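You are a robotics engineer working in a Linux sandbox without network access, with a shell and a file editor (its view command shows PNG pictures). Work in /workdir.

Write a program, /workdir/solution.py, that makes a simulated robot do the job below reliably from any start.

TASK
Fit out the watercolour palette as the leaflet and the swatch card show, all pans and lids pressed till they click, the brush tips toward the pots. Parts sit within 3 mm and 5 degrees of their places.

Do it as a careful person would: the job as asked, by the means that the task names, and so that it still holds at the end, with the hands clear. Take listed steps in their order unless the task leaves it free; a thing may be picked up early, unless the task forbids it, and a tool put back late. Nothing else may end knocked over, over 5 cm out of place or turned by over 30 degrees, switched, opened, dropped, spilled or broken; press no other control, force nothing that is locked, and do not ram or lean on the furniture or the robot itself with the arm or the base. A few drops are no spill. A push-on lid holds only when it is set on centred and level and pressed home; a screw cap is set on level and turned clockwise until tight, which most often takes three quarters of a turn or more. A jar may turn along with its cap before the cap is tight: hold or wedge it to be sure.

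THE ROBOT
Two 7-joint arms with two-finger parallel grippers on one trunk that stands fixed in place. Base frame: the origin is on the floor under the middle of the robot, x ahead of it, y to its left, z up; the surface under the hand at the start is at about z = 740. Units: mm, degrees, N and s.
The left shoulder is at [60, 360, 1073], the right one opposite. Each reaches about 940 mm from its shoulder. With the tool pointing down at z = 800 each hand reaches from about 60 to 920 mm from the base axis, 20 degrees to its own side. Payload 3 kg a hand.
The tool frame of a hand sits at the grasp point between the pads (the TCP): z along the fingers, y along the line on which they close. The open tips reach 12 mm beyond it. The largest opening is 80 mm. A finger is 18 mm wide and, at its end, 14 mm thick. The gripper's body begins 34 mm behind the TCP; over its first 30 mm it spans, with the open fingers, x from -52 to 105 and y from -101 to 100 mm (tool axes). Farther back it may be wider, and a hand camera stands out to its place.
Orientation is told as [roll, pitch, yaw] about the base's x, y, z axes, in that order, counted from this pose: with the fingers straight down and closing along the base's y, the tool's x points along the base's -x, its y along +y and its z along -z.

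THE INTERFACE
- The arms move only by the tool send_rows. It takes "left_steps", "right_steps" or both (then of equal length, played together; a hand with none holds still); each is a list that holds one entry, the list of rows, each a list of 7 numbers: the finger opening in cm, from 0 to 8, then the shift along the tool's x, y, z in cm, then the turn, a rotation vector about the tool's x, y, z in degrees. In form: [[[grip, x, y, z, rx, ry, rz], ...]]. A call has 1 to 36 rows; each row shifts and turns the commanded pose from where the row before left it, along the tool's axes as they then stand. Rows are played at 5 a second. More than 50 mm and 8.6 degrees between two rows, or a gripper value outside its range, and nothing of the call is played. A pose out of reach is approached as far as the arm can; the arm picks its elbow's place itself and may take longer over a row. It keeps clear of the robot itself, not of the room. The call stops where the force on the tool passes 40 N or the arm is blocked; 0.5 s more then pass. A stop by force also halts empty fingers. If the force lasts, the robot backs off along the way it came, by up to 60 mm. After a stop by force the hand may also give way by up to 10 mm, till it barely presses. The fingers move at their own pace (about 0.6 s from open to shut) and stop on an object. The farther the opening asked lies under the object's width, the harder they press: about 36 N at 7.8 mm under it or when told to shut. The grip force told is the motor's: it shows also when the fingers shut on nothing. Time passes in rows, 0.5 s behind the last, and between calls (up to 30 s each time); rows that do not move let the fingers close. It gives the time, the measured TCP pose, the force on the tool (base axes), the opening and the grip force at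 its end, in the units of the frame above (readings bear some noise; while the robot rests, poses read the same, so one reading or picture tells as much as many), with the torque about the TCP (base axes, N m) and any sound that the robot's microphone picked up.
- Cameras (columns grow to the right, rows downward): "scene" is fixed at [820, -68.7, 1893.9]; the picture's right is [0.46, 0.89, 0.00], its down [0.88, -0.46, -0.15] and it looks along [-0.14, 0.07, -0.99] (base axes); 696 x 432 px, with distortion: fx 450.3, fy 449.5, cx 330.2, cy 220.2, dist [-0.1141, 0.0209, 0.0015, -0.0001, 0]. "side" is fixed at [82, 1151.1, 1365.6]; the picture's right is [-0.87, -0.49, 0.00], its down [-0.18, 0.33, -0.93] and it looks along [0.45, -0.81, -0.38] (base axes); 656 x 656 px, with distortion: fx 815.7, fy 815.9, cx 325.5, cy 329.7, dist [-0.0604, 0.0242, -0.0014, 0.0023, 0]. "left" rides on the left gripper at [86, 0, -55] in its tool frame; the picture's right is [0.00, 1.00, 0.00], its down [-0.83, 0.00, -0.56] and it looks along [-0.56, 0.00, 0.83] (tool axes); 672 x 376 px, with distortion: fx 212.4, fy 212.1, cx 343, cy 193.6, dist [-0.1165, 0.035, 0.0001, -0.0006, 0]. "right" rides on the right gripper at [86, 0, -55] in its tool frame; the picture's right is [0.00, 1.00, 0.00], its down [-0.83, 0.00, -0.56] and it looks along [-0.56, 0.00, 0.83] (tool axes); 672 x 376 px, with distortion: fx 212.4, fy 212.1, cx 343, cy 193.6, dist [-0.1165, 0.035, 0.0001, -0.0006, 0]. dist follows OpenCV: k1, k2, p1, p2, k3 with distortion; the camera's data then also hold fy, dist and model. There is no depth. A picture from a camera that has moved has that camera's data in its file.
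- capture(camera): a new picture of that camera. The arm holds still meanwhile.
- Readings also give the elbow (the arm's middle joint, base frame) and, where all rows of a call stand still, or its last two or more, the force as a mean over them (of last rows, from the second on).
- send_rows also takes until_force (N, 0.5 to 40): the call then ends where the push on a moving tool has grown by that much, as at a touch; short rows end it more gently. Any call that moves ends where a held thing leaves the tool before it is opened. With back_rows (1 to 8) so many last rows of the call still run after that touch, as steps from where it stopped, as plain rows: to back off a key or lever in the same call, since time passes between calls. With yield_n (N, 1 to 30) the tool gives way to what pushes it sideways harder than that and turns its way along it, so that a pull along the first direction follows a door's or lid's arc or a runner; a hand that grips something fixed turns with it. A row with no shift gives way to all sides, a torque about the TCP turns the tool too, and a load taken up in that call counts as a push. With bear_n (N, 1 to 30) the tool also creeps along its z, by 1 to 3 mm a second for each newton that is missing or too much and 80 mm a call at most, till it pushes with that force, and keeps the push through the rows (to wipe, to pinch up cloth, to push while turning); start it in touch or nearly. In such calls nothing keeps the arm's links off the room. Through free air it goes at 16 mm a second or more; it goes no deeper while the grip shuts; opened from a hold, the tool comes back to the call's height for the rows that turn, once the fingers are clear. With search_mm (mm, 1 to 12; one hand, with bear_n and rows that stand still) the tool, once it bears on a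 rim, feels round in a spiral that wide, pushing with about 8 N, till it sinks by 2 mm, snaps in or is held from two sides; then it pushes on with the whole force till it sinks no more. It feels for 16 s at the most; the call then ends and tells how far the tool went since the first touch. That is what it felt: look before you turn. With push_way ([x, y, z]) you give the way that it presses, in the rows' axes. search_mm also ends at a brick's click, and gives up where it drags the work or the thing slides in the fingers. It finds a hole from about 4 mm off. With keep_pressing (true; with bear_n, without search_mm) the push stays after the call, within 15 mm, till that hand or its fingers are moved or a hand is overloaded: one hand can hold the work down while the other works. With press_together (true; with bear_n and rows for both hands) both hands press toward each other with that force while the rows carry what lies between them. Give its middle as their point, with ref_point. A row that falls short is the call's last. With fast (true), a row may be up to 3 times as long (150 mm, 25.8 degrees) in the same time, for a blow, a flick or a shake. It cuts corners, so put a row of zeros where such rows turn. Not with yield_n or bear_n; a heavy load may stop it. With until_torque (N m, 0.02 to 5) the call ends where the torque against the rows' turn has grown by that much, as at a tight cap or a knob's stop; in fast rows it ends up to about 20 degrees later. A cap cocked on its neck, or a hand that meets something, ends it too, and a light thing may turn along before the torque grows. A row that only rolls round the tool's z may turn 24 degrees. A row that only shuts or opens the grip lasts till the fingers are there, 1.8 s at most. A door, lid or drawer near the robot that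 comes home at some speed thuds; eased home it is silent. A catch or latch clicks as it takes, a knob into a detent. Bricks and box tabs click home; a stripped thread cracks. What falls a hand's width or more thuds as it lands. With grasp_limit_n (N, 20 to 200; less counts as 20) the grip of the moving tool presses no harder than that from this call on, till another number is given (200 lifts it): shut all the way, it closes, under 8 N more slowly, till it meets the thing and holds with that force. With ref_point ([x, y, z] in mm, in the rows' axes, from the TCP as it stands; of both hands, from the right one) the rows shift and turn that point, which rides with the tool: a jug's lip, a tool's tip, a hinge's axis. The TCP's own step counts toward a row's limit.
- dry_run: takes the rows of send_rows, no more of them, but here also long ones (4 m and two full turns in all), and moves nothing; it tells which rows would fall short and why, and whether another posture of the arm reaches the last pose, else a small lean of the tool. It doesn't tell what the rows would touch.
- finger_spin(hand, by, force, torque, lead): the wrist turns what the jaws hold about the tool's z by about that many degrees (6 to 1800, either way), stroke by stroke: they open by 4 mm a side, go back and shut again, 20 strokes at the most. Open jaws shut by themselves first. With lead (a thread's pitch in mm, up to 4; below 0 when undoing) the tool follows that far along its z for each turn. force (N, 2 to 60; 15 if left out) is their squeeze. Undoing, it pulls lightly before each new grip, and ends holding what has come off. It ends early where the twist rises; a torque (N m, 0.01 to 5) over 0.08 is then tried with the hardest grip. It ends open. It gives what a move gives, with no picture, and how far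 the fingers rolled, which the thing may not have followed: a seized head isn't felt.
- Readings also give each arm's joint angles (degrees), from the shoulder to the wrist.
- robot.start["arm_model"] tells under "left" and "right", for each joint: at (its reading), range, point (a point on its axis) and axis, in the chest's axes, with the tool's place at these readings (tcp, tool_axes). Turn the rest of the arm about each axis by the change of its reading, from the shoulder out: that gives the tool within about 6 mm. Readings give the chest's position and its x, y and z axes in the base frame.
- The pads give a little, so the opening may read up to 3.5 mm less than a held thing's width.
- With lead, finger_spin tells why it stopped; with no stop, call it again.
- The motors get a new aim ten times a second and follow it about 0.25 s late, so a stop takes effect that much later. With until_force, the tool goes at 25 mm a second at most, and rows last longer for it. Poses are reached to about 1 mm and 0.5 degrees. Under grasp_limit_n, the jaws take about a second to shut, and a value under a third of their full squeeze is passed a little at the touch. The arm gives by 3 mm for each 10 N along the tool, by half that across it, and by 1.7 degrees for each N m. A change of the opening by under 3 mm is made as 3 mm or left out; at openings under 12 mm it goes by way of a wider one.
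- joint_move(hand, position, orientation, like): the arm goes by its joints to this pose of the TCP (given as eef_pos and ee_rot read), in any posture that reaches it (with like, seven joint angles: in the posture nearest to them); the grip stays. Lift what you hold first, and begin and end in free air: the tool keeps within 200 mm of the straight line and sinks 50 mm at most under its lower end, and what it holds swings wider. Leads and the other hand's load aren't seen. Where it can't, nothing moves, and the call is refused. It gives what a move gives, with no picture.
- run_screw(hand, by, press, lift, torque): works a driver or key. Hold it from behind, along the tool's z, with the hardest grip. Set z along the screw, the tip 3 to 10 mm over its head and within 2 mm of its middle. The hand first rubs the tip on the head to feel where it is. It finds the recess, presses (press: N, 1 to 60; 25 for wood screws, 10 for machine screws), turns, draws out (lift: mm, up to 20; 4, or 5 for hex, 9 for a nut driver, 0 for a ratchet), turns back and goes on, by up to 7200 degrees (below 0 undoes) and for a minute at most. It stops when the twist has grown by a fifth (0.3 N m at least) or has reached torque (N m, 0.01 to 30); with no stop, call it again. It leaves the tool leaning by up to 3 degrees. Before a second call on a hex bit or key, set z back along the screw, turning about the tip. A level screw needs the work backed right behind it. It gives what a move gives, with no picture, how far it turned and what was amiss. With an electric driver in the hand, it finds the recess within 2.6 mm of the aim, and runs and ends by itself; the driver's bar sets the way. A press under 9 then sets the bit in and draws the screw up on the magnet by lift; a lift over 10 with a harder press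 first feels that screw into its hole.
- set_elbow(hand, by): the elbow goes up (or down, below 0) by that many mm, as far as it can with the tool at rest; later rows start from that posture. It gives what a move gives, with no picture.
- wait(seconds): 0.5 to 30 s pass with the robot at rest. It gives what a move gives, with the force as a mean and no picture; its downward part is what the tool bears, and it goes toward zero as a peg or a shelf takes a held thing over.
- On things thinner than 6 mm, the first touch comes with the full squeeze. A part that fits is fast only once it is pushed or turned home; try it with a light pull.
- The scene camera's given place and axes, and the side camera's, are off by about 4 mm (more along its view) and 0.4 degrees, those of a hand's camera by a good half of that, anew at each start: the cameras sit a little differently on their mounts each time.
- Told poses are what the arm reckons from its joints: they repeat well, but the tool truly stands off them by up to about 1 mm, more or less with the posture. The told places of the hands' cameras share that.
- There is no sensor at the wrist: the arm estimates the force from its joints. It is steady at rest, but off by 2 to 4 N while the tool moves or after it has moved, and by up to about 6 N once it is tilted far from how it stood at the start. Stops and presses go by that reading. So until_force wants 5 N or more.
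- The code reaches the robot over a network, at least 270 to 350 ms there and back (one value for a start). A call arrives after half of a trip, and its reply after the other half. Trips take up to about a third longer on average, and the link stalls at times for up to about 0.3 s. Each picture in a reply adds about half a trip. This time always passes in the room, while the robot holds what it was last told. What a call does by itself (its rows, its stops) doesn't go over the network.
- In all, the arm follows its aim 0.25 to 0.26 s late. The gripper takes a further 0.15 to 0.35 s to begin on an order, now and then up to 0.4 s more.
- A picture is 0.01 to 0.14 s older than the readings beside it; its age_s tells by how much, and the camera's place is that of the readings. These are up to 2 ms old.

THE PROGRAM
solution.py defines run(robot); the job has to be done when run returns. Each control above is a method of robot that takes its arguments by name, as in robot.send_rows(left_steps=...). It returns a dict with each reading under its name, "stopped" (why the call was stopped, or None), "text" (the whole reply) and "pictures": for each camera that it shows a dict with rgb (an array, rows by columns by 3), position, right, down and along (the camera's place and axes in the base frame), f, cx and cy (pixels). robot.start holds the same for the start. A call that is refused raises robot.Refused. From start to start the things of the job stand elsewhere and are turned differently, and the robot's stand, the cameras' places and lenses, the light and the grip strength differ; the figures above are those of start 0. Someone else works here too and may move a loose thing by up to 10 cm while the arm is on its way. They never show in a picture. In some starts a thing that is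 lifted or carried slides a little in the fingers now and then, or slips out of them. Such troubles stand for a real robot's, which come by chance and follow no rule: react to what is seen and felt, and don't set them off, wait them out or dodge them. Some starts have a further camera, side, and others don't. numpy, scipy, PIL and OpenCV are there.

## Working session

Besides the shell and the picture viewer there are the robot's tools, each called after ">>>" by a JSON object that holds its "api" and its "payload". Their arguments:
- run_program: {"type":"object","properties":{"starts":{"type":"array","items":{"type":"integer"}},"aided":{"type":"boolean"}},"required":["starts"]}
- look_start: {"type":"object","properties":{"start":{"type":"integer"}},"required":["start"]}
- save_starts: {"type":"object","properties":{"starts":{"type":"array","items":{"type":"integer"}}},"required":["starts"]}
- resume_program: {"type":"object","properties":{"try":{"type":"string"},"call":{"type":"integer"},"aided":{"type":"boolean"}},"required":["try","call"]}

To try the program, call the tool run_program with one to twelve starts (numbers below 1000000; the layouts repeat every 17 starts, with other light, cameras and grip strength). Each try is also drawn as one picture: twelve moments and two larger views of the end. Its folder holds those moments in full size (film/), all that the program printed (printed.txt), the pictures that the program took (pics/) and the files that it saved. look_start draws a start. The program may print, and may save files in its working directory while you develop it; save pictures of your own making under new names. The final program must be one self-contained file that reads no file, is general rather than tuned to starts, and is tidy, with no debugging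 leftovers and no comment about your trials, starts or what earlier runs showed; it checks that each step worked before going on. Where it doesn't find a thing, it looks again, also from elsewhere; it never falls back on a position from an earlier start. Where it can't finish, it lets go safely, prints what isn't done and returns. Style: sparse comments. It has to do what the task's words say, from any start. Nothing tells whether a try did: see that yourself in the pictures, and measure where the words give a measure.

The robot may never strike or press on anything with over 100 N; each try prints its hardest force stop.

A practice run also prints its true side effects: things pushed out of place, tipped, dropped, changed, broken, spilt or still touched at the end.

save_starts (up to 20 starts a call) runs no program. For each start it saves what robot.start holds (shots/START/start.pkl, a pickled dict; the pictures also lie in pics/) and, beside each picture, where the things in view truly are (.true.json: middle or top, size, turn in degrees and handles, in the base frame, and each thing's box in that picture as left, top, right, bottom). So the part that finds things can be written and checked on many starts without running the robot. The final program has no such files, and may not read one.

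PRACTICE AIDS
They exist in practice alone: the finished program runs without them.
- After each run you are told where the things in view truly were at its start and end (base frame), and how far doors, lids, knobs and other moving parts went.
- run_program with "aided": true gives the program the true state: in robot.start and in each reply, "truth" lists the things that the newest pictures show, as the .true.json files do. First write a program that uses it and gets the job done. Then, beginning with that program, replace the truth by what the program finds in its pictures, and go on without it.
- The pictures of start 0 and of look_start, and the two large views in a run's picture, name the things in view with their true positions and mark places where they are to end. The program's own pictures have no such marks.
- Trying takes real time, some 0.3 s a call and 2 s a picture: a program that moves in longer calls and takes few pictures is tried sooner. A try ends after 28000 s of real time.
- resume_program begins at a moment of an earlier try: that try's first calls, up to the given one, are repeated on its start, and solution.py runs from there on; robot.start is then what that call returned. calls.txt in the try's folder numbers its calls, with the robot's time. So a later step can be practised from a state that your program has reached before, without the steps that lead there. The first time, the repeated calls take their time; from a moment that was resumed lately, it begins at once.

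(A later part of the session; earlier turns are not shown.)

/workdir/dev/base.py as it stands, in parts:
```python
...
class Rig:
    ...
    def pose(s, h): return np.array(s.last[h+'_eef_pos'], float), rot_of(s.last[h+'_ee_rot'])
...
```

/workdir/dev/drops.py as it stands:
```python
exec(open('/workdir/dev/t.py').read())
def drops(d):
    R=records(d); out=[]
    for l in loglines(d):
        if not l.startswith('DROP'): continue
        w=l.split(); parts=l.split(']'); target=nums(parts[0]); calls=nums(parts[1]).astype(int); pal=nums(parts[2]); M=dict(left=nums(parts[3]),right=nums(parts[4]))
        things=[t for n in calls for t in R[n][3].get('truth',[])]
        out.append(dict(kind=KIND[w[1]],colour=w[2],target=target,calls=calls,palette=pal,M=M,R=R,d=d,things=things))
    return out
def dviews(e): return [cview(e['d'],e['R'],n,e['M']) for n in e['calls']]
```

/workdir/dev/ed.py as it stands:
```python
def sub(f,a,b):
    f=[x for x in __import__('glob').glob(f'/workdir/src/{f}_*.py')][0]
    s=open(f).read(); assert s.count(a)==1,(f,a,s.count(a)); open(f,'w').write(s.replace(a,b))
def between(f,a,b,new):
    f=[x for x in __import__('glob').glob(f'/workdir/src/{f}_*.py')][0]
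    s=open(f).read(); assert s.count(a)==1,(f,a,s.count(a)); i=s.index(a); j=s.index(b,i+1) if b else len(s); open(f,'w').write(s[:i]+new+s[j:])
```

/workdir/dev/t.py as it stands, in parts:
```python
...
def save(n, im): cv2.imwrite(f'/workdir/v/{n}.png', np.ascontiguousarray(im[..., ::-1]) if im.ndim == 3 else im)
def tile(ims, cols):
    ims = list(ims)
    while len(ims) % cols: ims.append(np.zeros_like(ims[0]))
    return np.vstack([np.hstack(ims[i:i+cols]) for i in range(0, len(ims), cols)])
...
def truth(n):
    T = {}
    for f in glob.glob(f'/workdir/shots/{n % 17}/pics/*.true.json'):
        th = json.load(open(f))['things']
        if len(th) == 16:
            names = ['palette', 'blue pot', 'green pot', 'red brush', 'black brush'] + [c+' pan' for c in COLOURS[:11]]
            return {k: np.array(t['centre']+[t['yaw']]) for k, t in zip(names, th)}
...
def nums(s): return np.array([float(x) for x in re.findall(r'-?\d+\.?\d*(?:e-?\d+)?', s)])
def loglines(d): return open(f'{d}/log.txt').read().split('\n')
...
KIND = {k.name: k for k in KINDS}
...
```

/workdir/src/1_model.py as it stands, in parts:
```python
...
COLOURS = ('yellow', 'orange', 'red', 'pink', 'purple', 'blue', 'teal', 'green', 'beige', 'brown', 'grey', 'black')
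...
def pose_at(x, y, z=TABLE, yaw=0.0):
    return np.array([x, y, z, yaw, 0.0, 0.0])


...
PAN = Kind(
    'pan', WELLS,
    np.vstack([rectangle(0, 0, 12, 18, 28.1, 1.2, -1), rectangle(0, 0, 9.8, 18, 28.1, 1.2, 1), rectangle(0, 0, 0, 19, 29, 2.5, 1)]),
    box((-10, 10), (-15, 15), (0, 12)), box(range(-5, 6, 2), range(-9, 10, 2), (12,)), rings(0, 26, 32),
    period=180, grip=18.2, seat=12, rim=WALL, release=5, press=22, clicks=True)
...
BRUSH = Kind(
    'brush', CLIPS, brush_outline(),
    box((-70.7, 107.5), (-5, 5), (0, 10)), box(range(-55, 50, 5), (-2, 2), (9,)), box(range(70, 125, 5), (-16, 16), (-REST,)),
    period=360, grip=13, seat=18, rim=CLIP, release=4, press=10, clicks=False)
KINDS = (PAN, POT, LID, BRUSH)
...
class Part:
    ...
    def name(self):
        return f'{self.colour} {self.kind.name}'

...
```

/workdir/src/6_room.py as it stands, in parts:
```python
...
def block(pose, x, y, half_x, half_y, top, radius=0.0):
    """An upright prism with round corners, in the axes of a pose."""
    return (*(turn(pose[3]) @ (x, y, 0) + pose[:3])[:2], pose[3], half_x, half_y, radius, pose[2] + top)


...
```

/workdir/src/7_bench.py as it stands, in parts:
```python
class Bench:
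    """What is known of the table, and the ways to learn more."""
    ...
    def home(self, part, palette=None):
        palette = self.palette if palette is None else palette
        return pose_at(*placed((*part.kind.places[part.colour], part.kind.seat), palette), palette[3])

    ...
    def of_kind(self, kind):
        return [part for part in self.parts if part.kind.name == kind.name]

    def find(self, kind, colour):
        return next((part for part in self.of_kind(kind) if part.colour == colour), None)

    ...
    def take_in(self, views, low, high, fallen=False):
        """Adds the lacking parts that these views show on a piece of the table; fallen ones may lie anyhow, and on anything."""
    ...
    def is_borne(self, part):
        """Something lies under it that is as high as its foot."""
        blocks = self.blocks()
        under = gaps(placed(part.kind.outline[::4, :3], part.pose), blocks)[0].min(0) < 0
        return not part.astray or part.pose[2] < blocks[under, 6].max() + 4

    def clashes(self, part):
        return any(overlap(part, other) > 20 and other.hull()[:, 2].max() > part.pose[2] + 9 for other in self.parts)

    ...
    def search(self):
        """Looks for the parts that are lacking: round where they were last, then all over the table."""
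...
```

```bash
cd /workdir && cat > /tmp/t2.py <<'E'
exec(open('/workdir/dev/drops.py').read())
for d in ('runs/015_start19','runs/015_start0'):
    for e in drops(d):
        print(e['colour'],e['kind'].name,e['target'],e['calls'],len(e['things']))
    print(e['things'][0]); print([ (t.get('name'),t['centre'],t['yaw'],t['size']) for t in e['R'][e['calls'][-1]][3]['truth']])
    print([l for l in loglines(d) if l.startswith('  seen')][:18])
E
python /tmp/t2.py | cut -c1-1500; ls runs/015_start19
```

```text
pink pan [765.24 -96.65] [155 156 158 160 163] 80
purple pan [742.17  70.34] [177 179 181 183 186] 80
blue pan [636.2   -5.71] [200 204 206 208 212] 80
teal pan [599.22 -59.72] [226 228 230 232 235] 80
green pan [702.2   10.32] [252 254 256 260 264] 80
brown pan [ 650.26 -142.7 ] [287 289 291 295 299] 80
grey pan [700.16 110.32] [313 315 317 322 325] 80
black pan [730.22 -39.67] [339 341 343 345 349] 80
blue pot [675.23 -79.69] [361 366 368 370 373] 80
green lid [778.18  40.35] [387 389 391 392 395] 80
green pot [660.14 146.3 ] [411 414 416 418 421] 80
red brush [660.19  30.3 ] [442 444 446 448 451] 80
{'name': 'watercolour palette', 'centre': [690.0, 0.0, 753.0], 'size': [290.0, 184.0, 26.0], 'yaw': -90.0, 'tilt': 0, 'foot_top_z': [740.0, 765.0]}
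[('watercolour palette', [690.0, 0.0, 753.0], -90.0, [290.0, 184.0, 26.0]), ('water pot', [664.0, -87.0, 775.0], 146.0, [40.0, 40.0, 38.0]), ('water pot', [687.0, 201.0, 760.0], 154.0, [40.0, 40.0, 38.0]), ('watercolour brush', [643.0, -10.0, 763.0], -92.0, [178.0, 10.0, 10.0]), ('watercolour brush', [765.0, 313.0, 758.0], -92.0, [178.0, 10.0, 10.0]), ('watercolour pan', [742.0, 116.0, 757.0], -90.0, [20.0, 30.0, 12.0]), ('watercolour pan', [742.0, 89.0, 757.0], 90.0, [20.0, 30.0, 12.0]), ('watercolour pan', [742.0, 62.0, 757.0], 90.0, [20.0, 30.0, 12.0]), ('watercolour pan', [809.0, -87.0, 746.0], 104.0, [20.0, 30.0, 12.0]), ('watercolour pan', [738.0, 66.0, 769.0], 153.0, [20.0, 30.0, 12.0]), ('watercolour pan', [627.0, -16.0, 766.0], 178.0, [20.0, 30.0, 12.0]), ('watercolour pan', [553.0, -108.0, 746.0], 154.0, [20.0, 30.0, 12.0]), ('watercolour pan', [696.0, 20.0, 761.0], 151.0, [20.0, 30.0, 12.0]), ('watercolour pan', [818.0, -124.0, 746.0], 171.0, [20.0, 30.0, 12.0]), ('watercolour pan', [669.0, -250.0, 746.0], 64.0, [20.0, 30.0, 12.0]), ('watercolour pan', [702.0, 97.0, 761.0], -83.0, [20.0, 30.0, 12.0])]
['  seen brush [764.93 332.4  753.   267.71] 1.39 [0.75 0.67 0.67] 2', '  seen brush [805.17 331.22 753.   267.82] 1.29 [0.71 0.63 1.22] 1', '  seen pot [ 680.9  -481.17  740.      0.  ] 1.22 [0.72 0.64 3.42] 2', '  seen pot [ 561.19 -274.38  740.      0.  ] 1.2 [0.71 0.62 3.34] 1', '  seen lid [ 643.62 -292.21  740.      0.  ] 1.07 [0.46 0.7  2.15] 2', '  seen lid [ 476.84 -306.37  740.      0.  ] 0.91 [0.36 0.63 1.94] 1', '  seen pan [828.82 -67.56 740.    15.17] 1.44 [0.76 0.7  0.37] 12', '  seen pan [669.31 225.51 740.   167.09] 1.42 [0.73 0.7  0.44] 11', '  seen pan [ 572.61 -121.84  740.    172.93] 1.39 [0.79 0.61 0.34] 10', '  seen pan [ 841.4  -383.61  740.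     44.17] 1.39 [0.72 0.69 0.47] 9', '  seen pan [ 816.99 -199.15  740.    149.81] 1.36 [0.64 0.74 0.4 ] 8', '  seen pan [754.57 175.96 740.    97.19] 1.35 [0.65 0.72 0.51] 7', '  seen pan [ 695.48 -277.07  740.      7.57] 1.29 [0.62 0.7  0.64] 6', '  seen pan [831.41 160.64 740.   151.65] 1.29 [0.63 0.69 0.66] 5', '  seen pan [ 818.08 -122.96  740.    170.88] 1.23 [0.63 0.62 0.23] 4', '  seen pan [655.65 372.3  740.    33.41] 1.23 [0.59 0.66 0.44] 3', '  seen pan [459.03 401.22 740.   173.01] 1.13 [0.55 0.6  0.48] 2', '  seen pan [ 291.04 -127.04  740.     90.5 ] 0.75 [0.16 0.62 0.66] 1']
pink pan [664.65 -96.22] [145 147 149 153 156] 80
purple pan [641.8  70.8] [170 172 174 176 179] 80
blue pan [535.73  -5.1 ] [191 193 195 197 200] 80
teal pan [498.68 -59.07] [212 214 216 218 221] 80
green pan [601.74  10.84] [235 237 239 241 244] 80
beige pan [521.81  82.91] [256 258 260 262 265] 80
brown pan [ 549.6  -142.11] [279 281 283 285 288] 80
grey pan [599.83 110.84] [300 302 304 306 309] 80
black pan [629.7  -39.18] [323 325 327 329 332] 80
blue pot [574.66 -79.13] [344 346 348 350 353] 80
green lid [677.77  40.77] [366 368 370 372 375] 80
green pot [559.86 146.88] [389 391 393 395 398] 80
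blue lid [ 629.63 -109.18] [410 412 414 416 419] 80
red brush [559.76  30.88] [434 436 438 440 443] 80
{'name': 'watercolour palette', 'centre': [590.0, 0.0, 753.0], 'size': [290.0, 184.0, 26.0], 'yaw': -90.0, 'tilt': 0, 'foot_top_z': [740.0, 765.0]}
[('watercolour palette', [590.0, 0.0, 753.0], -90.0, [290.0, 184.0, 26.0]), ('water pot', [524.0, -85.0, 771.0], -58.0, [40.0, 40.0, 38.0]), ('water pot', [625.0, 261.0, 760.0], 68.0, [40.0, 40.0, 38.0]), ('watercolour brush', [544.0, -11.0, 766.0], -79.0, [178.0, 10.0, 10.0]), ('watercolour brush', [717.0, 200.0, 758.0], -87.0, [178.0, 10.0, 10.0]), ('watercolour pan', [642.0, 116.0, 757.0], 90.0, [20.0, 30.0, 12.0]), ('watercolour pan', [642.0, 89.0, 757.0], 90.0, [20.0, 30.0, 12.0]), ('watercolour pan', [642.0, 62.0, 757.0], 90.0, [20.0, 30.0, 12.0]), ('watercolour pan', [709.0, -170.0, 746.0], -18.0, [20.0, 30.0, 12.0]), ('watercolour pan', [630.0, 35.0, 761.0], 73.0, [20.0, 30.0, 12.0]), ('watercolour pan', [541.0, 30.0, 757.0], 41.0, [20.0, 30.0, 12.0]), ('watercolour pan', [480.0, -70.0, 746.0], 159.0, [20.0, 30.0, 12.0]), ('watercolour pan', [597.0, 17.0, 761.0], -6.0, [20.0, 30.0, 12.0]), ('watercolour pan', [523.0, 104.0, 757.0], -155.0, [20.0, 30.0, 12.0]), ('watercolour pan', [535.0, -169.0, 746.0], -37.0, [20.0, 30.0, 12.0]), ('watercolour pan', [600.0, 110.0, 761.0], 174.0, [20.0, 30.0, 12.0])]
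['  seen brush [715.93 219.52 753.   273.11] 1.43 [0.76 0.69 0.76] 2', '  seen brush [755.3  221.62 753.   272.77] 1.32 [0.7  0.69 1.66] 1', '  seen pot [ 864.29 -422.62  740.      0.  ] 1.18 [0.77 0.6  4.59] 2', '  seen pot [ 684.96 -296.69  740.      0.  ] 1.16 [0.82 0.56 5.4 ] 1', '  seen lid [ 665.81 -452.51  740.      0.  ] 1.29 [0.75 0.72 4.38] 2', '  seen lid [ 730.69 -102.2   740.      0.  ] 1.18 [0.67 0.75 6.06] 1', '  seen pan [ 578.25 -330.85  740.     92.2 ] 1.56 [0.77 0.8  0.37] 12', '  seen pan [ 515.87 -188.27  740.     39.41] 1.46 [0.71 0.76 0.31] 11', '  seen pan [718.63  60.41 740.   158.64] 1.45 [0.69 0.78 0.45] 10', '  seen pan [449.83 211.47 740.   144.17] 1.45 [0.78 0.69 0.46] 9', '  seen pan [ 738.08 -171.02  740.    173.84] 1.44 [0.66 0.79 0.17] 8', '  seen pan [ 426.03 -428.44  740.     -0.12] 1.37 [0.74 0.67 1.01] 7', '  seen pan [ 778.84 -358.05  740.      9.86] 1.36 [0.63 0.75 0.56] 6', '  seen pan [411.96 -13.98 740.   172.75] 1.33 [0.62 0.74 0.79] 5', '  seen pan [692.87 336.58 740.    76.25] 1.28 [0.62 0.68 0.6 ] 4', '  seen pan [549.59 244.84 740.    -1.12] 1.25 [0.61 0.66 0.45] 3', '  seen pan [ 483.5  -269.81  740.     23.44] 1.16 [0.5  0.67 0.19] 2', '  seen pan [462.88 103.95 740.   170.92] 0.77 [0.22 0.55 0.08] 1']
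calls.txt
film
film.png
log.txt
pics
printed.txt
rec.pkl
solution.py
```

```bash
cd /workdir && cat > dev/t_drop.py <<'E'
exec(open('/workdir/dev/drops.py').read())
d=sys.argv[1]; D=drops(d); L=loglines(d)
b=Bench.__new__(Bench); b.parts=[]; b.stands=[]; b.phantoms=[]; b.leads=[]; b.fixtures=[block(pose_at(0,0),0,0,5000,5000,0)]; b.palette=D[0]['palette']
named={}
for l in L:
    if l.startswith('    confirm'):
        w=l.split(); named.setdefault((w[1],w[2]),nums(l.split(']')[1])[:4])
for l in L:
    if l.startswith('  seen'):
        k=KIND[l.split()[1]]; P=pose_at(*nums(l.split(']')[0])[:4]); p=Part(k,P)
        p.colour=next((c for (c,kk),q in named.items() if kk==k.name and np.linalg.norm(q[:2]-P[:2])<8),None); b.parts.append(p)
for k in KINDS:
    for p in b.of_kind(k):
        if p.colour is None: p.colour=next(c for c in k.places if not b.find(k,c))
        p.looks=[(10,np.array([0 if c==p.colour else 9 for c in k.places],float))]
for c in COLOURS[:3]:
    p=b.find(PAN,c); p.done=True; p.pose=b.home(p)
names=['palette', 'blue pot', 'green pot', 'red brush', 'black brush'] + [c+' pan' for c in COLOURS[:11]]
for e in D:
    vs=dviews(e); b.palette=e['palette']; name=e['colour']+' '+e['kind'].name
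    T=dict(zip(names,e['R'][e['calls'][-1]][3]['truth'])).get(name)
    print('=====',name,e['target'],T and (T['centre'],T['yaw'],T['tilt'],T['foot_top_z']))
    old=b.find(e['kind'],e['colour']); b.parts.remove(old)
    b.look_closely=lambda place:[vs[0],vs[4],vs[2]]
    t0=time.time(); b.take_in([vs[4],vs[1]],e['target']-170,e['target']+170,True)
    p=b.find(e['kind'],e['colour']); print('  ->',p and (p.kind.quarters,p.pose),'%.0fs'%(time.time()-t0))
    if not p:
        old.pose=pose_at(*T['centre'][:2],T['foot_top_z'][0],T['yaw']) if T else pose_at(0,0); b.parts.append(old)
    else: p.looks=old.looks
E
(python dev/t_drop.py runs/015_start19 > /tmp/d19.txt 2>&1 &  python dev/t_drop.py runs/015_start0 > /tmp/d0.txt 2>&1; wait); grep -v confirm /tmp/d19.txt | cut -c1-200;  grep -v confirm /tmp/d0.txt | cut -c1-200
```

```text
===== pink pan [765.24 -96.65] ([809.0, -87.0, 746.0], 104.0, 0, [740.0, 752.0])
  -> None 0s
===== purple pan [742.17  70.34] ([738.0, 66.0, 769.0], 153.0, 0, [763.0, 775.0])
  -> None 0s
===== blue pan [636.2   -5.71] ([633.0, -6.0, 771.0], -161.0, 0, [765.0, 777.0])
  -> None 0s
===== teal pan [599.22 -59.72] ([553.0, -108.0, 746.0], 154.0, 180, [740.0, 752.0])
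  -> None 0s
===== green pan [702.2   10.32] ([696.0, 20.0, 761.0], 151.0, 0, [755.0, 767.0])
  -> None 0s
===== brown pan [ 650.26 -142.7 ] ([669.0, -250.0, 746.0], 64.0, 0, [740.0, 752.0])
  -> None 0s
===== grey pan [700.16 110.32] ([702.0, 97.0, 761.0], -83.0, 0, [755.0, 767.0])
  -> None 0s
===== black pan [730.22 -39.67] None
  -> None 0s
===== blue pot [675.23 -79.69] ([680.0, -63.0, 774.0], 175.0, 13, [750.0, 797.0])
Traceback (most recent call last):
  File "/workdir/dev/t_drop.py", line 25, in <module>
    t0=time.time(); b.take_in([vs[4],vs[1]],e['target']-170,e['target']+170,True)
                    ~~~~~~~~~^^^^^^^^^^^^^^^^^^^^^^^^^^^^^^^^^^^^^^^^^^^^^^^^^^^^
  File "/workdir/src/7_bench.py", line 173, in take_in
    self.choose(kind, found, sure)
    ~~~~~~~~~~~^^^^^^^^^^^^^^^^^^^
  File "/workdir/src/7_bench.py", line 178, in choose
    for score, part in found if self.is_borne(part)]
                                ~~~~~~~~~~~~~^^^^^^
  File "/workdir/src/7_bench.py", line 210, in is_borne
    return not part.astray or part.pose[2] < blocks[under, 6].max() + 4
                                             ~~~~~~~~~~~~~~~~~~~~^^
ValueError: zero-size array to reduction operation maximum which has no identity
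===== pink pan [664.65 -96.22] ([709.0, -170.0, 746.0], -18.0, 180, [740.0, 752.0])
  -> None 0s
===== purple pan [641.8  70.8] ([630.0, 35.0, 761.0], 73.0, 0, [755.0, 767.0])
  -> None 0s
===== blue pan [535.73  -5.1 ] ([541.0, 30.0, 757.0], 41.0, 0, [751.0, 763.0])
  -> None 0s
===== teal pan [498.68 -59.07] ([480.0, -70.0, 746.0], 159.0, 0, [740.0, 752.0])
  -> None 0s
===== green pan [601.74  10.84] ([597.0, 17.0, 761.0], -6.0, 0, [755.0, 767.0])
  -> None 0s
===== beige pan [521.81  82.91] ([523.0, 104.0, 757.0], -155.0, 0, [751.0, 763.0])
  -> None 0s
===== brown pan [ 549.6  -142.11] ([535.0, -169.0, 746.0], -37.0, 180, [740.0, 752.0])
  -> None 0s
===== grey pan [599.83 110.84] ([600.0, 110.0, 761.0], 174.0, 0, [755.0, 767.0])
Traceback (most recent call last):
  File "/workdir/dev/t_drop.py", line 23, in <module>
    old=b.find(e['kind'],e['colour']); b.parts.remove(old)
                                       ~~~~~~~~~~~~~~^^^^^
ValueError: list.remove(x): x not in list
```

```bash
cd /workdir && python - <<'E'
exec(open('dev/ed.py').read())
sub(7,"blocks)[0].min(0) < 0\n","blocks)[0].min(0) < 1\n")
E
grep -E '^  seen|inspect' runs/015_start19/log.txt | sed -n 17,30p; grep -E '^  seen|inspect' runs/015_start0/log.txt | sed -n 17,30p; grep confirm runs/015_start0/log.txt | head -30
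```

```text
  seen pan [459.03 401.22 740.   173.01] 1.13 [0.55 0.6  0.48] 2
  seen pan [ 291.04 -127.04  740.     90.5 ] 0.75 [0.16 0.62 0.66] 1
  seen pan [664.95 274.39 740.   100.96] 0.71 [0.24 0.48 0.31] 1
  seen pan [ 483.5  -269.81  740.     23.44] 1.16 [0.5  0.67 0.19] 2
  seen pan [462.88 103.95 740.   170.92] 0.77 [0.22 0.55 0.08] 1
  seen pan [ 581.95 -332.21  740.     86.52] 1.59 [0.8  0.8  0.37] 1
    confirm None pan [50, 52] [464.09 105.98 740.   172.33   0.     0.  ] moved [1.21 2.02 0.   1.41] 0.6
    confirm yellow pan [56] [ 425.62 -430.36  740.      2.1     0.      0.  ] moved [-0.41 -1.92  0.    2.22] 0.75
    confirm orange pan [75] [448.97 211.96 740.   144.4    0.     0.  ] moved [-0.86  0.5   0.    0.23] 0.8
    confirm red pan [96] [ 577.78 -330.41  740.     92.64    0.      0.  ] moved [-0.47  0.44  0.    0.44] 0.71
    confirm red pan [114] [ 581.56 -332.7   740.     85.64    0.      0.  ] moved [-0.39 -0.48  0.   -0.87] 0.86
    confirm pink pan [133] [549.44 243.45 740.    -2.33   0.     0.  ] moved [-0.15 -1.39  0.   -1.21] 0.49
    confirm purple pan [160] [692.51 337.49 740.    75.98   0.     0.  ] moved [-0.36  0.91  0.   -0.27] 0.72
    confirm blue pan [181] [ 515.51 -189.6   740.     40.66    0.      0.  ] moved [-0.36 -1.32  0.    1.24] 0.66
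    confirm teal pan [202] [718.8   61.23 740.   158.56   0.     0.  ] moved [ 0.17  0.82  0.   -0.08] 0.78
    confirm green pan [225] [ 738.86 -171.1   740.    173.58    0.      0.  ] moved [ 0.78 -0.08  0.   -0.26] 0.74
    confirm beige pan [246] [ 484.24 -270.26  740.     24.5     0.      0.  ] moved [ 0.73 -0.45  0.    1.06] 0.85
    confirm brown pan [269] [412.12 -12.8  740.   171.9    0.     0.  ] moved [ 0.16  1.19  0.   -0.85] 0.75
    confirm grey pan [290] [462.93 105.51 740.   174.12   0.     0.  ] moved [-1.16 -0.47  0.    1.8 ] 0.67
    confirm black pan [313] [ 779.15 -357.57  740.      8.97    0.      0.  ] moved [ 0.3   0.48  0.   -0.89] 0.83
    confirm blue pot [334] [ 864.98 -423.1   740.      0.      0.      0.  ] moved [ 0.69 -0.48  0.    0.  ] 0.69
    confirm green lid [355] [738.   -98.61 740.     0.     0.     0.  ] moved [7.31 3.59 0.   0.  ] 0.75
    confirm green pot [379] [ 685.37 -296.69  740.      0.      0.      0.  ] moved [0.41 0.01 0.   0.  ] 0.52
    confirm blue lid [400] [ 665.78 -452.69  740.      0.      0.      0.  ] moved [-0.03 -0.18  0.    0.  ] 0.82
    confirm red brush [423] [755.6  221.29 753.   272.61   0.     0.  ] moved [ 0.3  -0.33  0.   -0.16] 0.68
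```

```bash
cd /workdir && python - <<'E'
s=open('dev/t_drop.py').read()
s=s.replace("""None); b.parts.append(p)
""","""None)
        if P[0]>300 and not any(np.linalg.norm(q.pose[:2]-P[:2])<10 for q in b.parts): b.parts.append(p)
""").replace("if l.startswith('    confirm'):","if l.startswith('    confirm') and 'None' not in l:")
open('dev/t_drop.py','w').write(s)
E
(python dev/t_drop.py runs/015_start19 > /tmp/d19.txt 2>&1 &  python dev/t_drop.py runs/015_start0 > /tmp/d0.txt 2>&1; wait); grep -v confirm /tmp/d19.txt | cut -c1-200;  grep -v confirm /tmp/d0.txt | cut -c1-200
```

```text
===== pink pan [765.24 -96.65] ([809.0, -87.0, 746.0], 104.0, 0, [740.0, 752.0])
  seen pan 2 [692.55  54.56 751.    89.81] 1.27 [0.58 0.69 0.15] 1
  identified 2 [692.04  57.7  749.03  88.56   4.47  -1.32] [0.64 0.44 0.36 0.45 0.43] 0.22
  -> (2, array([692.04,  57.7 , 749.03,  88.56,   4.47,  -1.32])) 15s
===== purple pan [742.17  70.34] ([738.0, 66.0, 769.0], 153.0, 0, [763.0, 775.0])
  seen pan 0 [737.69  67.3  764.   152.36] 1.37 [0.77 0.67 1.45] 1
  identified 0 [738.55  65.67 762.85 154.41  -1.76  -2.44] [0.58 0.51 0.45] 1.67
  -> (0, array([738.55,  65.67, 762.85, 154.41,  -1.76,  -2.44])) 15s
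===== blue pan [636.2   -5.71] ([633.0, -6.0, 771.0], -161.0, 0, [765.0, 777.0])
  seen pan 0 [634.24  -5.99 764.    18.71] 1.39 [0.77 0.64 0.41] 1
  identified 0 [633.65  -5.74 766.08  18.83  -0.14  -0.85] [ 0.8   0.43  0.44 -0.02 -0.09 -0.01  0.15] 0.45
  -> (0, array([633.65,  -5.74, 766.08,  18.83,  -0.14,  -0.85])) 16s
===== teal pan [599.22 -59.72] ([553.0, -108.0, 746.0], 154.0, 180, [740.0, 752.0])
  seen pan 2 [ 553.65 -107.19  740.    154.62] 1.57 [0.84 0.73 0.09] 1
  identified 2 [ 553.45 -106.88  740.    155.02    0.      0.  ] [ 0.6   0.09 -0.  ] 0.32
  -> (2, array([ 553.45, -106.88,  740.  ,  155.02,    0.  ,    0.  ])) 15s
===== green pan [702.2   10.32] ([696.0, 20.0, 761.0], 151.0, 0, [755.0, 767.0])
  seen pan 0 [696.67  20.69 755.   150.26] 1.4 [0.73 0.77 1.82] 1
  identified 0 [696.56  20.74 755.31 149.13   1.08  -0.9 ] [ 0.61  0.37 -0.08  0.15] 1.81
  -> (0, array([696.56,  20.74, 755.31, 149.13,   1.08,  -0.9 ])) 15s
===== brown pan [ 650.26 -142.7 ] ([669.0, -250.0, 746.0], 64.0, 0, [740.0, 752.0])
  seen pan 0 [ 669.22 -250.25  740.     63.54] 1.25 [0.61 0.65 0.25] 1
  identified 0 [ 669.35 -249.76  740.     64.69    0.      0.  ] [0.67 0.27] 0.26
  -> (0, array([ 669.35, -249.76,  740.  ,   64.69,    0.  ,    0.  ])) 15s
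===== grey pan [700.16 110.32] ([702.0, 97.0, 761.0], -83.0, 0, [755.0, 767.0])
  seen pan 2 [739.36  37.41 751.    89.77] 0.88 [0.18 0.72 0.15] 1
  identified 2 [740.43  36.88 749.08  90.74   0.49  -2.83] [ 0.49 -0.03  0.31] 0.18
  -> (2, array([740.43,  36.88, 749.08,  90.74,   0.49,  -2.83])) 15s
===== black pan [730.22 -39.67] None
  seen pan 0 [720.06 -10.73 755.    46.28] 1.55 [0.78 0.83 1.15] 1
  identified 0 [719.69 -11.01 755.3   46.16  -1.24   2.23] [ 0.75  0.69  0.56  0.44 -0.14] 1.1
  -> (0, array([719.69, -11.01, 755.3 ,  46.16,  -1.24,   2.23])) 15s
===== blue pot [675.23 -79.69] ([680.0, -63.0, 774.0], 175.0, 13, [750.0, 797.0])
  seen pot 0 [679.6  -59.39 755.     0.  ] 1.24 [0.9  0.49 2.77] 1
  identified 0 [680.86 -64.02 754.94   0.    -7.5   -1.96] [ 0.38  0.33  0.32 -0.13] 2.59
  -> (0, array([680.86, -64.02, 754.94,   0.  ,  -7.5 ,  -1.96])) 2s
===== green lid [778.18  40.35] None
  seen lid 0 [792.05  45.17 746.     0.  ] 0.74 [0.44 0.53 4.79] 1
  identified 0 [792.8   44.85 745.07   0.    -1.84  -3.21] [ 0.29  0.21 -0.24] 4.8
  -> (0, array([792.8 ,  44.85, 745.07,   0.  ,  -1.84,  -3.21])) 2s
===== green pot [660.14 146.3 ] ([687.0, 201.0, 760.0], 154.0, 90, [734.0, 786.0])
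  seen pot 0 [677.17  41.83 759.     0.  ] 0.52 [0.28 0.4  3.17] 1
  identified 0 [677.17  41.83 759.     0.     0.     0.  ] [-0.16 -0.21 -0.16] 3.17
  seen pot 0 [680.08  11.77 759.     0.  ] 0.42 [0.22 0.43 4.62] 1
  identified 0 [680.08  11.77 759.     0.     0.     0.  ] [-0.23] 4.62
  seen pot 0 [681.49  53.98 759.     0.  ] 0.41 [0.25 0.41 5.14] 1
  identified 0 [681.49  53.98 759.     0.     0.     0.  ] [-0.26] 5.14
  -> None 2s
===== red brush [660.19  30.3 ] ([643.0, -10.0, 763.0], -92.0, 75, [753.0, 773.0])
  -> None 14s
===== pink pan [664.65 -96.22] ([709.0, -170.0, 746.0], -18.0, 180, [740.0, 752.0])
  seen pan 2 [592.11  27.13 751.    89.18] 1.44 [0.64 0.83 0.46] 1
  identified 2 [588.09  29.38 750.15  89.65  11.47   0.31] [ 0.46 -0.19  0.41  0.23 -0.07] 0.25
  -> (2, array([588.09,  29.38, 750.15,  89.65,  11.47,   0.31])) 15s
===== purple pan [641.8  70.8] ([630.0, 35.0, 761.0], 73.0, 0, [755.0, 767.0])
  seen pan 0 [629.97  35.67 755.    72.81] 1.31 [0.63 0.75 1.36] 1
  identified 0 [630.02  35.99 754.66  72.75   2.98  -1.04] [0.68 0.4  0.15 0.47] 1.44
  -> (0, array([630.02,  35.99, 754.66,  72.75,   2.98,  -1.04])) 15s
===== blue pan [535.73  -5.1 ] ([541.0, 30.0, 757.0], 41.0, 0, [751.0, 763.0])
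  seen pan 0 [540.73  30.22 751.    40.59] 1.36 [0.73 0.67 0.79] 1
  identified 0 [541.24  29.87 750.57  42.16  -1.66  -0.89] [0.7  0.43 0.21] 0.73
  -> (0, array([541.24,  29.87, 750.57,  42.16,  -1.66,  -0.89])) 15s
===== teal pan [498.68 -59.07] ([480.0, -70.0, 746.0], 159.0, 0, [740.0, 752.0])
  seen pan 0 [480.3  -69.3  740.   160.25] 1.33 [0.7  0.66 0.66] 1
  identified 0 [480.25 -69.45 740.   159.29   0.     0.  ] [0.7  0.17] 0.46
  -> (0, array([480.25, -69.45, 740.  , 159.29,   0.  ,   0.  ])) 15s
===== green pan [601.74  10.84] ([597.0, 17.0, 761.0], -6.0, 0, [755.0, 767.0])
  seen pan 0 [597.04  17.42 755.   174.19] 1.48 [0.77 0.79 1.56] 1
  identified 0 [596.47  16.85 756.57 172.86  -0.78  -0.79] [0.61 0.63 0.4 ] 1.54
  -> (0, array([596.47,  16.85, 756.57, 172.86,  -0.78,  -0.79])) 15s
===== beige pan [521.81  82.91] ([523.0, 104.0, 757.0], -155.0, 0, [751.0, 763.0])
  seen pan 0 [522.19 104.22 751.    24.65] 1.19 [0.56 0.65 0.48] 1
  identified 0 [522.56 104.1  751.11  24.84   0.18  -0.34] [0.64 0.35 0.44] 0.49
  -> (0, array([522.56, 104.1 , 751.11,  24.84,   0.18,  -0.34])) 15s
===== brown pan [ 549.6  -142.11] ([535.0, -169.0, 746.0], -37.0, 180, [740.0, 752.0])
  seen pan 2 [ 534.59 -168.88  740.    143.29] 1.48 [0.73 0.76 0.08] 1
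  identified 2 [ 534.72 -168.66  740.    143.14    0.      0.  ] [ 0.77  0.36 -0.  ] 0.13
  -> (2, array([ 534.72, -168.66,  740.  ,  143.14,    0.  ,    0.  ])) 15s
===== grey pan [599.83 110.84] ([600.0, 110.0, 761.0], 174.0, 0, [755.0, 767.0])
  seen pan 2 [639.48 -11.06 751.    88.5 ] 1.03 [0.42 0.62 0.3 ] 1
  identified 0 [640.3  -15.39 748.37  88.16  -0.91   0.39] [-0.02  0.37  0.31 -0.14 -0.05 -0.09] 2.6
  -> (0, array([640.3 , -15.39, 748.37,  88.16,  -0.91,   0.39])) 15s
===== black pan [629.7  -39.18] None
  seen pan 2 [ 708.52 -168.52  740.    162.03] 1.59 [0.8  0.8  0.15] 1
  identified 2 [ 709.15 -168.67  740.    161.56    0.      0.  ] [ 0.66  0.34 -0.   -0.04] 0.17
  -> (2, array([ 709.15, -168.67,  740.  ,  161.56,    0.  ,    0.  ])) 15s
===== blue pot [574.66 -79.13] ([557.0, -61.0, 773.0], -87.0, 9, [750.0, 796.0])
  seen pot 0 [556.58 -58.57 751.     0.  ] 1.28 [0.8  0.61 2.65] 1
  identified 0 [557.73 -61.77 752.39   0.    -4.    -2.02] [ 0.39 -0.14 -0.14] 2.63
  -> (0, array([557.73, -61.77, 752.39,   0.  ,  -4.  ,  -2.02])) 2s
===== green lid [677.77  40.77] None
  seen lid 0 [759.85  67.13 740.     0.  ] 1.04 [0.63 0.65 4.67] 1
  identified 0 [760.31  67.32 740.     0.     0.     0.  ] [0.25 0.21 0.4  0.4 ] 5.04
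  -> (0, array([760.31,  67.32, 740.  ,   0.  ,   0.  ,   0.  ])) 2s
===== green pot [559.86 146.88] ([625.0, 261.0, 760.0], 68.0, 90, [732.0, 788.0])
  -> None 2s
===== blue lid [ 629.63 -109.18] None
  seen lid 0 [624.49 -78.22 755.     0.  ] 1.2 [0.77 0.6  3.41] 1
  identified 0 [625.47 -79.5  754.84   0.    -6.7   -6.87] [0.56 0.53 0.5  0.28] 3.34
  -> (0, array([625.47, -79.5 , 754.84,   0.  ,  -6.7 ,  -6.87])) 2s
===== red brush [559.76  30.88] ([544.0, -11.0, 766.0], -79.0, 48, [751.0, 780.0])
  seen brush 0 [494.5    2.46 751.   269.16] 0.54 [0.42 0.35 4.54] 1
  identified 0 [494.16   3.17 755.   269.95   0.     0.  ] [-0.23 -0.2  -0.2 ] 3.97
  -> None 14s
```

```bash
cd /workdir && python - <<'E'
s=open('dev/t_drop.py').read()
s=s.replace("""    old=b.find(e['kind'],e['colour']); b.parts.remove(old)
""","""    for nm,t in zip(names,e['R'][e['calls'][-1]][3]['truth']):
        q=nm!='palette' and b.find(KIND[nm.split()[1]],nm.split()[0])
        if q and not q.done and q.kind is not BRUSH and np.linalg.norm(q.pose[:2]-t['centre'][:2])>4: q.pose=pose_at(*t['centre'][:2],t['foot_top_z'][0],t['yaw'])
    old=b.find(e['kind'],e['colour']); b.parts.remove(old)
    if len(sys.argv)>2 and not re.search(sys.argv[2],name):
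        if T: old.pose=pose_at(*T['centre'][:2],T['foot_top_z'][0],T['yaw'])
        b.parts.append(old); continue
    save('drop_'+d[-2:]+name.replace(' ','_'),tile([top(v.rgb) for v in (vs[4],vs[1])],2))
    ch=Bench.choose
    def choose(kind,found,sure):
        for sc,p in sorted(found,key=lambda f:-f[0])[:8]: print('     cand',round(sc,2),p.kind.quarters,p.pose[:4],p.dbg,b.is_borne(p),b.clashes(p))
        ch(b,kind,found,sure)
    if len(sys.argv)>2: b.choose=choose
""")
open('dev/t_drop.py','w').write(s)
E
(python dev/t_drop.py runs/015_start19 'grey|brush' > /tmp/d19.txt 2>&1 &  python dev/t_drop.py runs/015_start0 'grey|brush' > /tmp/d0.txt 2>&1; wait); grep -v confirm /tmp/d19.txt | cut -c1-200;  grep -v confirm /tmp/d0.txt | cut -c1-200; python -c "
import cv2,numpy as np,glob
cv2.imwrite('v/a.png',np.vstack([cv2.imread(f) for f in sorted(glob.glob('v/drop_*'))]))"
```

```text
===== pink pan [765.24 -96.65] ([809.0, -87.0, 746.0], 104.0, 0, [740.0, 752.0])
===== purple pan [742.17  70.34] ([738.0, 66.0, 769.0], 153.0, 0, [763.0, 775.0])
===== blue pan [636.2   -5.71] ([633.0, -6.0, 771.0], -161.0, 0, [765.0, 777.0])
===== teal pan [599.22 -59.72] ([553.0, -108.0, 746.0], 154.0, 180, [740.0, 752.0])
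===== green pan [702.2   10.32] ([696.0, 20.0, 761.0], 151.0, 0, [755.0, 767.0])
===== brown pan [ 650.26 -142.7 ] ([669.0, -250.0, 746.0], 64.0, 0, [740.0, 752.0])
===== grey pan [700.16 110.32] ([702.0, 97.0, 761.0], -83.0, 0, [755.0, 767.0])
     cand 0.82 2 [737.8  -11.38 751.    91.5 ] [0.29 0.54 0.24] True False
     cand 0.79 0 [735.73  -9.64 759.    90.88] [0.35 0.6  3.08] False False
     cand 0.78 2 [679.79  94.35 751.     1.19] [0.34 0.46 0.49] True False
     cand 0.75 2 [704.3   95.35 751.    96.12] [0.31 0.51 1.39] True False
     cand 0.75 2 [736.95  17.89 751.    89.64] [0.3  0.48 0.59] True False
     cand 0.74 0 [684.58 121.44 751.    89.43] [0.26 0.58 1.97] True False
     cand 0.73 0 [702.71  97.07 755.    96.41] [0.3  0.51 1.71] True False
     cand 0.73 0 [741.08 -15.95 746.    92.42] [0.32 0.58 3.5 ] True False
  seen pan 2 [737.8  -11.38 751.    91.5 ] 0.82 [0.29 0.54 0.24] 1
  identified 0 [740.51 -15.56 746.05  89.24  -0.57   2.74] [-0.01  0.35 -0.16 -0.04 -0.18 -0.06] 3.13
  -> (0, array([740.51, -15.56, 746.05,  89.24,  -0.57,   2.74])) 16s
===== black pan [730.22 -39.67] None
===== blue pot [675.23 -79.69] ([680.0, -63.0, 774.0], 175.0, 13, [750.0, 797.0])
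===== green lid [778.18  40.35] None
===== green pot [660.14 146.3 ] ([687.0, 201.0, 760.0], 154.0, 90, [734.0, 786.0])
===== red brush [660.19  30.3 ] ([643.0, -10.0, 763.0], -92.0, 75, [753.0, 773.0])
     cand 1.06 0 [644.04  11.96 759.   267.5 ] [0.6  0.52 1.23] True False
     cand 0.97 0 [644.43   9.23 755.   266.58] [0.58 0.45 1.22] True False
     cand 0.94 0 [642.6   12.44 764.   266.97] [0.62 0.41 1.94] True False
     cand 0.87 0 [647.57   7.83 751.   266.06] [0.53 0.45 2.19] True True
     cand 0.81 0 [648.13   5.71 746.   265.47] [0.51 0.4  2.  ] True False
     cand 0.56 0 [645.57  43.25 746.   268.  ] [0.35 0.41 4.13] True False
     cand 0.53 0 [645.67  46.07 751.   267.72] [0.34 0.4  4.21] True False
     cand 0.38 0 [641.9  -76.02 764.    89.25] [0.34 0.37 6.6 ] True True
  seen brush 0 [644.04  11.96 759.   267.5 ] 1.06 [0.6  0.52 1.23] 1
  identified 0 [643.78  10.37 758.88 267.84   2.84   1.45] [ 0.58  0.55  0.31 -0.1 ] 1.62
  -> (0, array([643.78,  10.37, 758.88, 267.84,   2.84,   1.45])) 16s
===== pink pan [664.65 -96.22] ([709.0, -170.0, 746.0], -18.0, 180, [740.0, 752.0])
===== purple pan [641.8  70.8] ([630.0, 35.0, 761.0], 73.0, 0, [755.0, 767.0])
===== blue pan [535.73  -5.1 ] ([541.0, 30.0, 757.0], 41.0, 0, [751.0, 763.0])
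===== teal pan [498.68 -59.07] ([480.0, -70.0, 746.0], 159.0, 0, [740.0, 752.0])
===== green pan [601.74  10.84] ([597.0, 17.0, 761.0], -6.0, 0, [755.0, 767.0])
===== beige pan [521.81  82.91] ([523.0, 104.0, 757.0], -155.0, 0, [751.0, 763.0])
===== brown pan [ 549.6  -142.11] ([535.0, -169.0, 746.0], -37.0, 180, [740.0, 752.0])
===== grey pan [599.83 110.84] ([600.0, 110.0, 761.0], 174.0, 0, [755.0, 767.0])
     cand 1.03 0 [588.35 -12.11 751.    89.07] [0.45 0.71 2.57] True False
     cand 1.03 2 [639.48 -11.08 751.    88.42] [0.42 0.62 0.28] True False
     cand 0.99 0 [589.07 -15.73 746.    89.15] [0.5  0.62 2.62] True False
     cand 0.95 0 [590.46  63.63 746.    90.52] [0.54 0.56 3.07] True False
     cand 0.94 0 [587.55  -8.91 759.    89.51] [0.59 0.43 1.66] False False
     cand 0.94 0 [585.19  -5.18 764.    87.48] [0.62 0.4  1.83] True False
     cand 0.94 0 [637.    -5.63 764.    86.42] [0.52 0.54 2.41] False False
     cand 0.91 0 [639.64  91.36 755.    89.89] [ 0.73  0.68 10.15] True False
  seen pan 0 [588.35 -12.11 751.    89.07] 1.03 [0.45 0.71 2.57] 1
  identified 2 [584.95 -13.57 750.88  89.16   1.65   2.27] [ 0.36  0.44 -0.09  0.49 -0.12] 0.55
  -> (2, array([584.95, -13.57, 750.88,  89.16,   1.65,   2.27])) 15s
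===== black pan [629.7  -39.18] None
===== blue pot [574.66 -79.13] ([557.0, -61.0, 773.0], -87.0, 9, [750.0, 796.0])
===== green lid [677.77  40.77] None
===== green pot [559.86 146.88] ([625.0, 261.0, 760.0], 68.0, 90, [732.0, 788.0])
===== blue lid [ 629.63 -109.18] None
===== red brush [559.76  30.88] ([544.0, -11.0, 766.0], -79.0, 48, [751.0, 780.0])
     cand 1.08 0 [540.54   8.24 759.   280.36] [0.7  0.49 2.18] True False
     cand 0.99 0 [539.06  14.47 764.   280.32] [0.69 0.39 1.81] True False
     cand 0.99 0 [541.02   7.11 755.   280.24] [0.7  0.39 2.12] True False
     cand 0.75 0 [546.94 -27.31 751.   101.16] [0.49 0.34 1.78] True True
     cand 0.73 0 [549.86 -38.04 746.    99.37] [0.45 0.4  2.28] True True
     cand 0.69 0 [541.53   4.79 751.   280.01] [0.46 0.34 2.21] True True
     cand 0.69 0 [541.06   2.49 746.   281.04] [0.43 0.36 2.19] True True
     cand 0.6 0 [545.47 -19.84 746.   101.33] [0.47 0.22 1.69] True True
  seen brush 0 [540.54   8.24 759.   280.36] 1.08 [0.7  0.49 2.18] 1
  identified 0 [539.43   8.25 761.51 280.9    2.54   9.55] [ 0.47 -0.09 -0.11] 1.98
  -> (0, array([539.43,   8.25, 761.51, 280.9 ,   2.54,   9.55])) 14s
```

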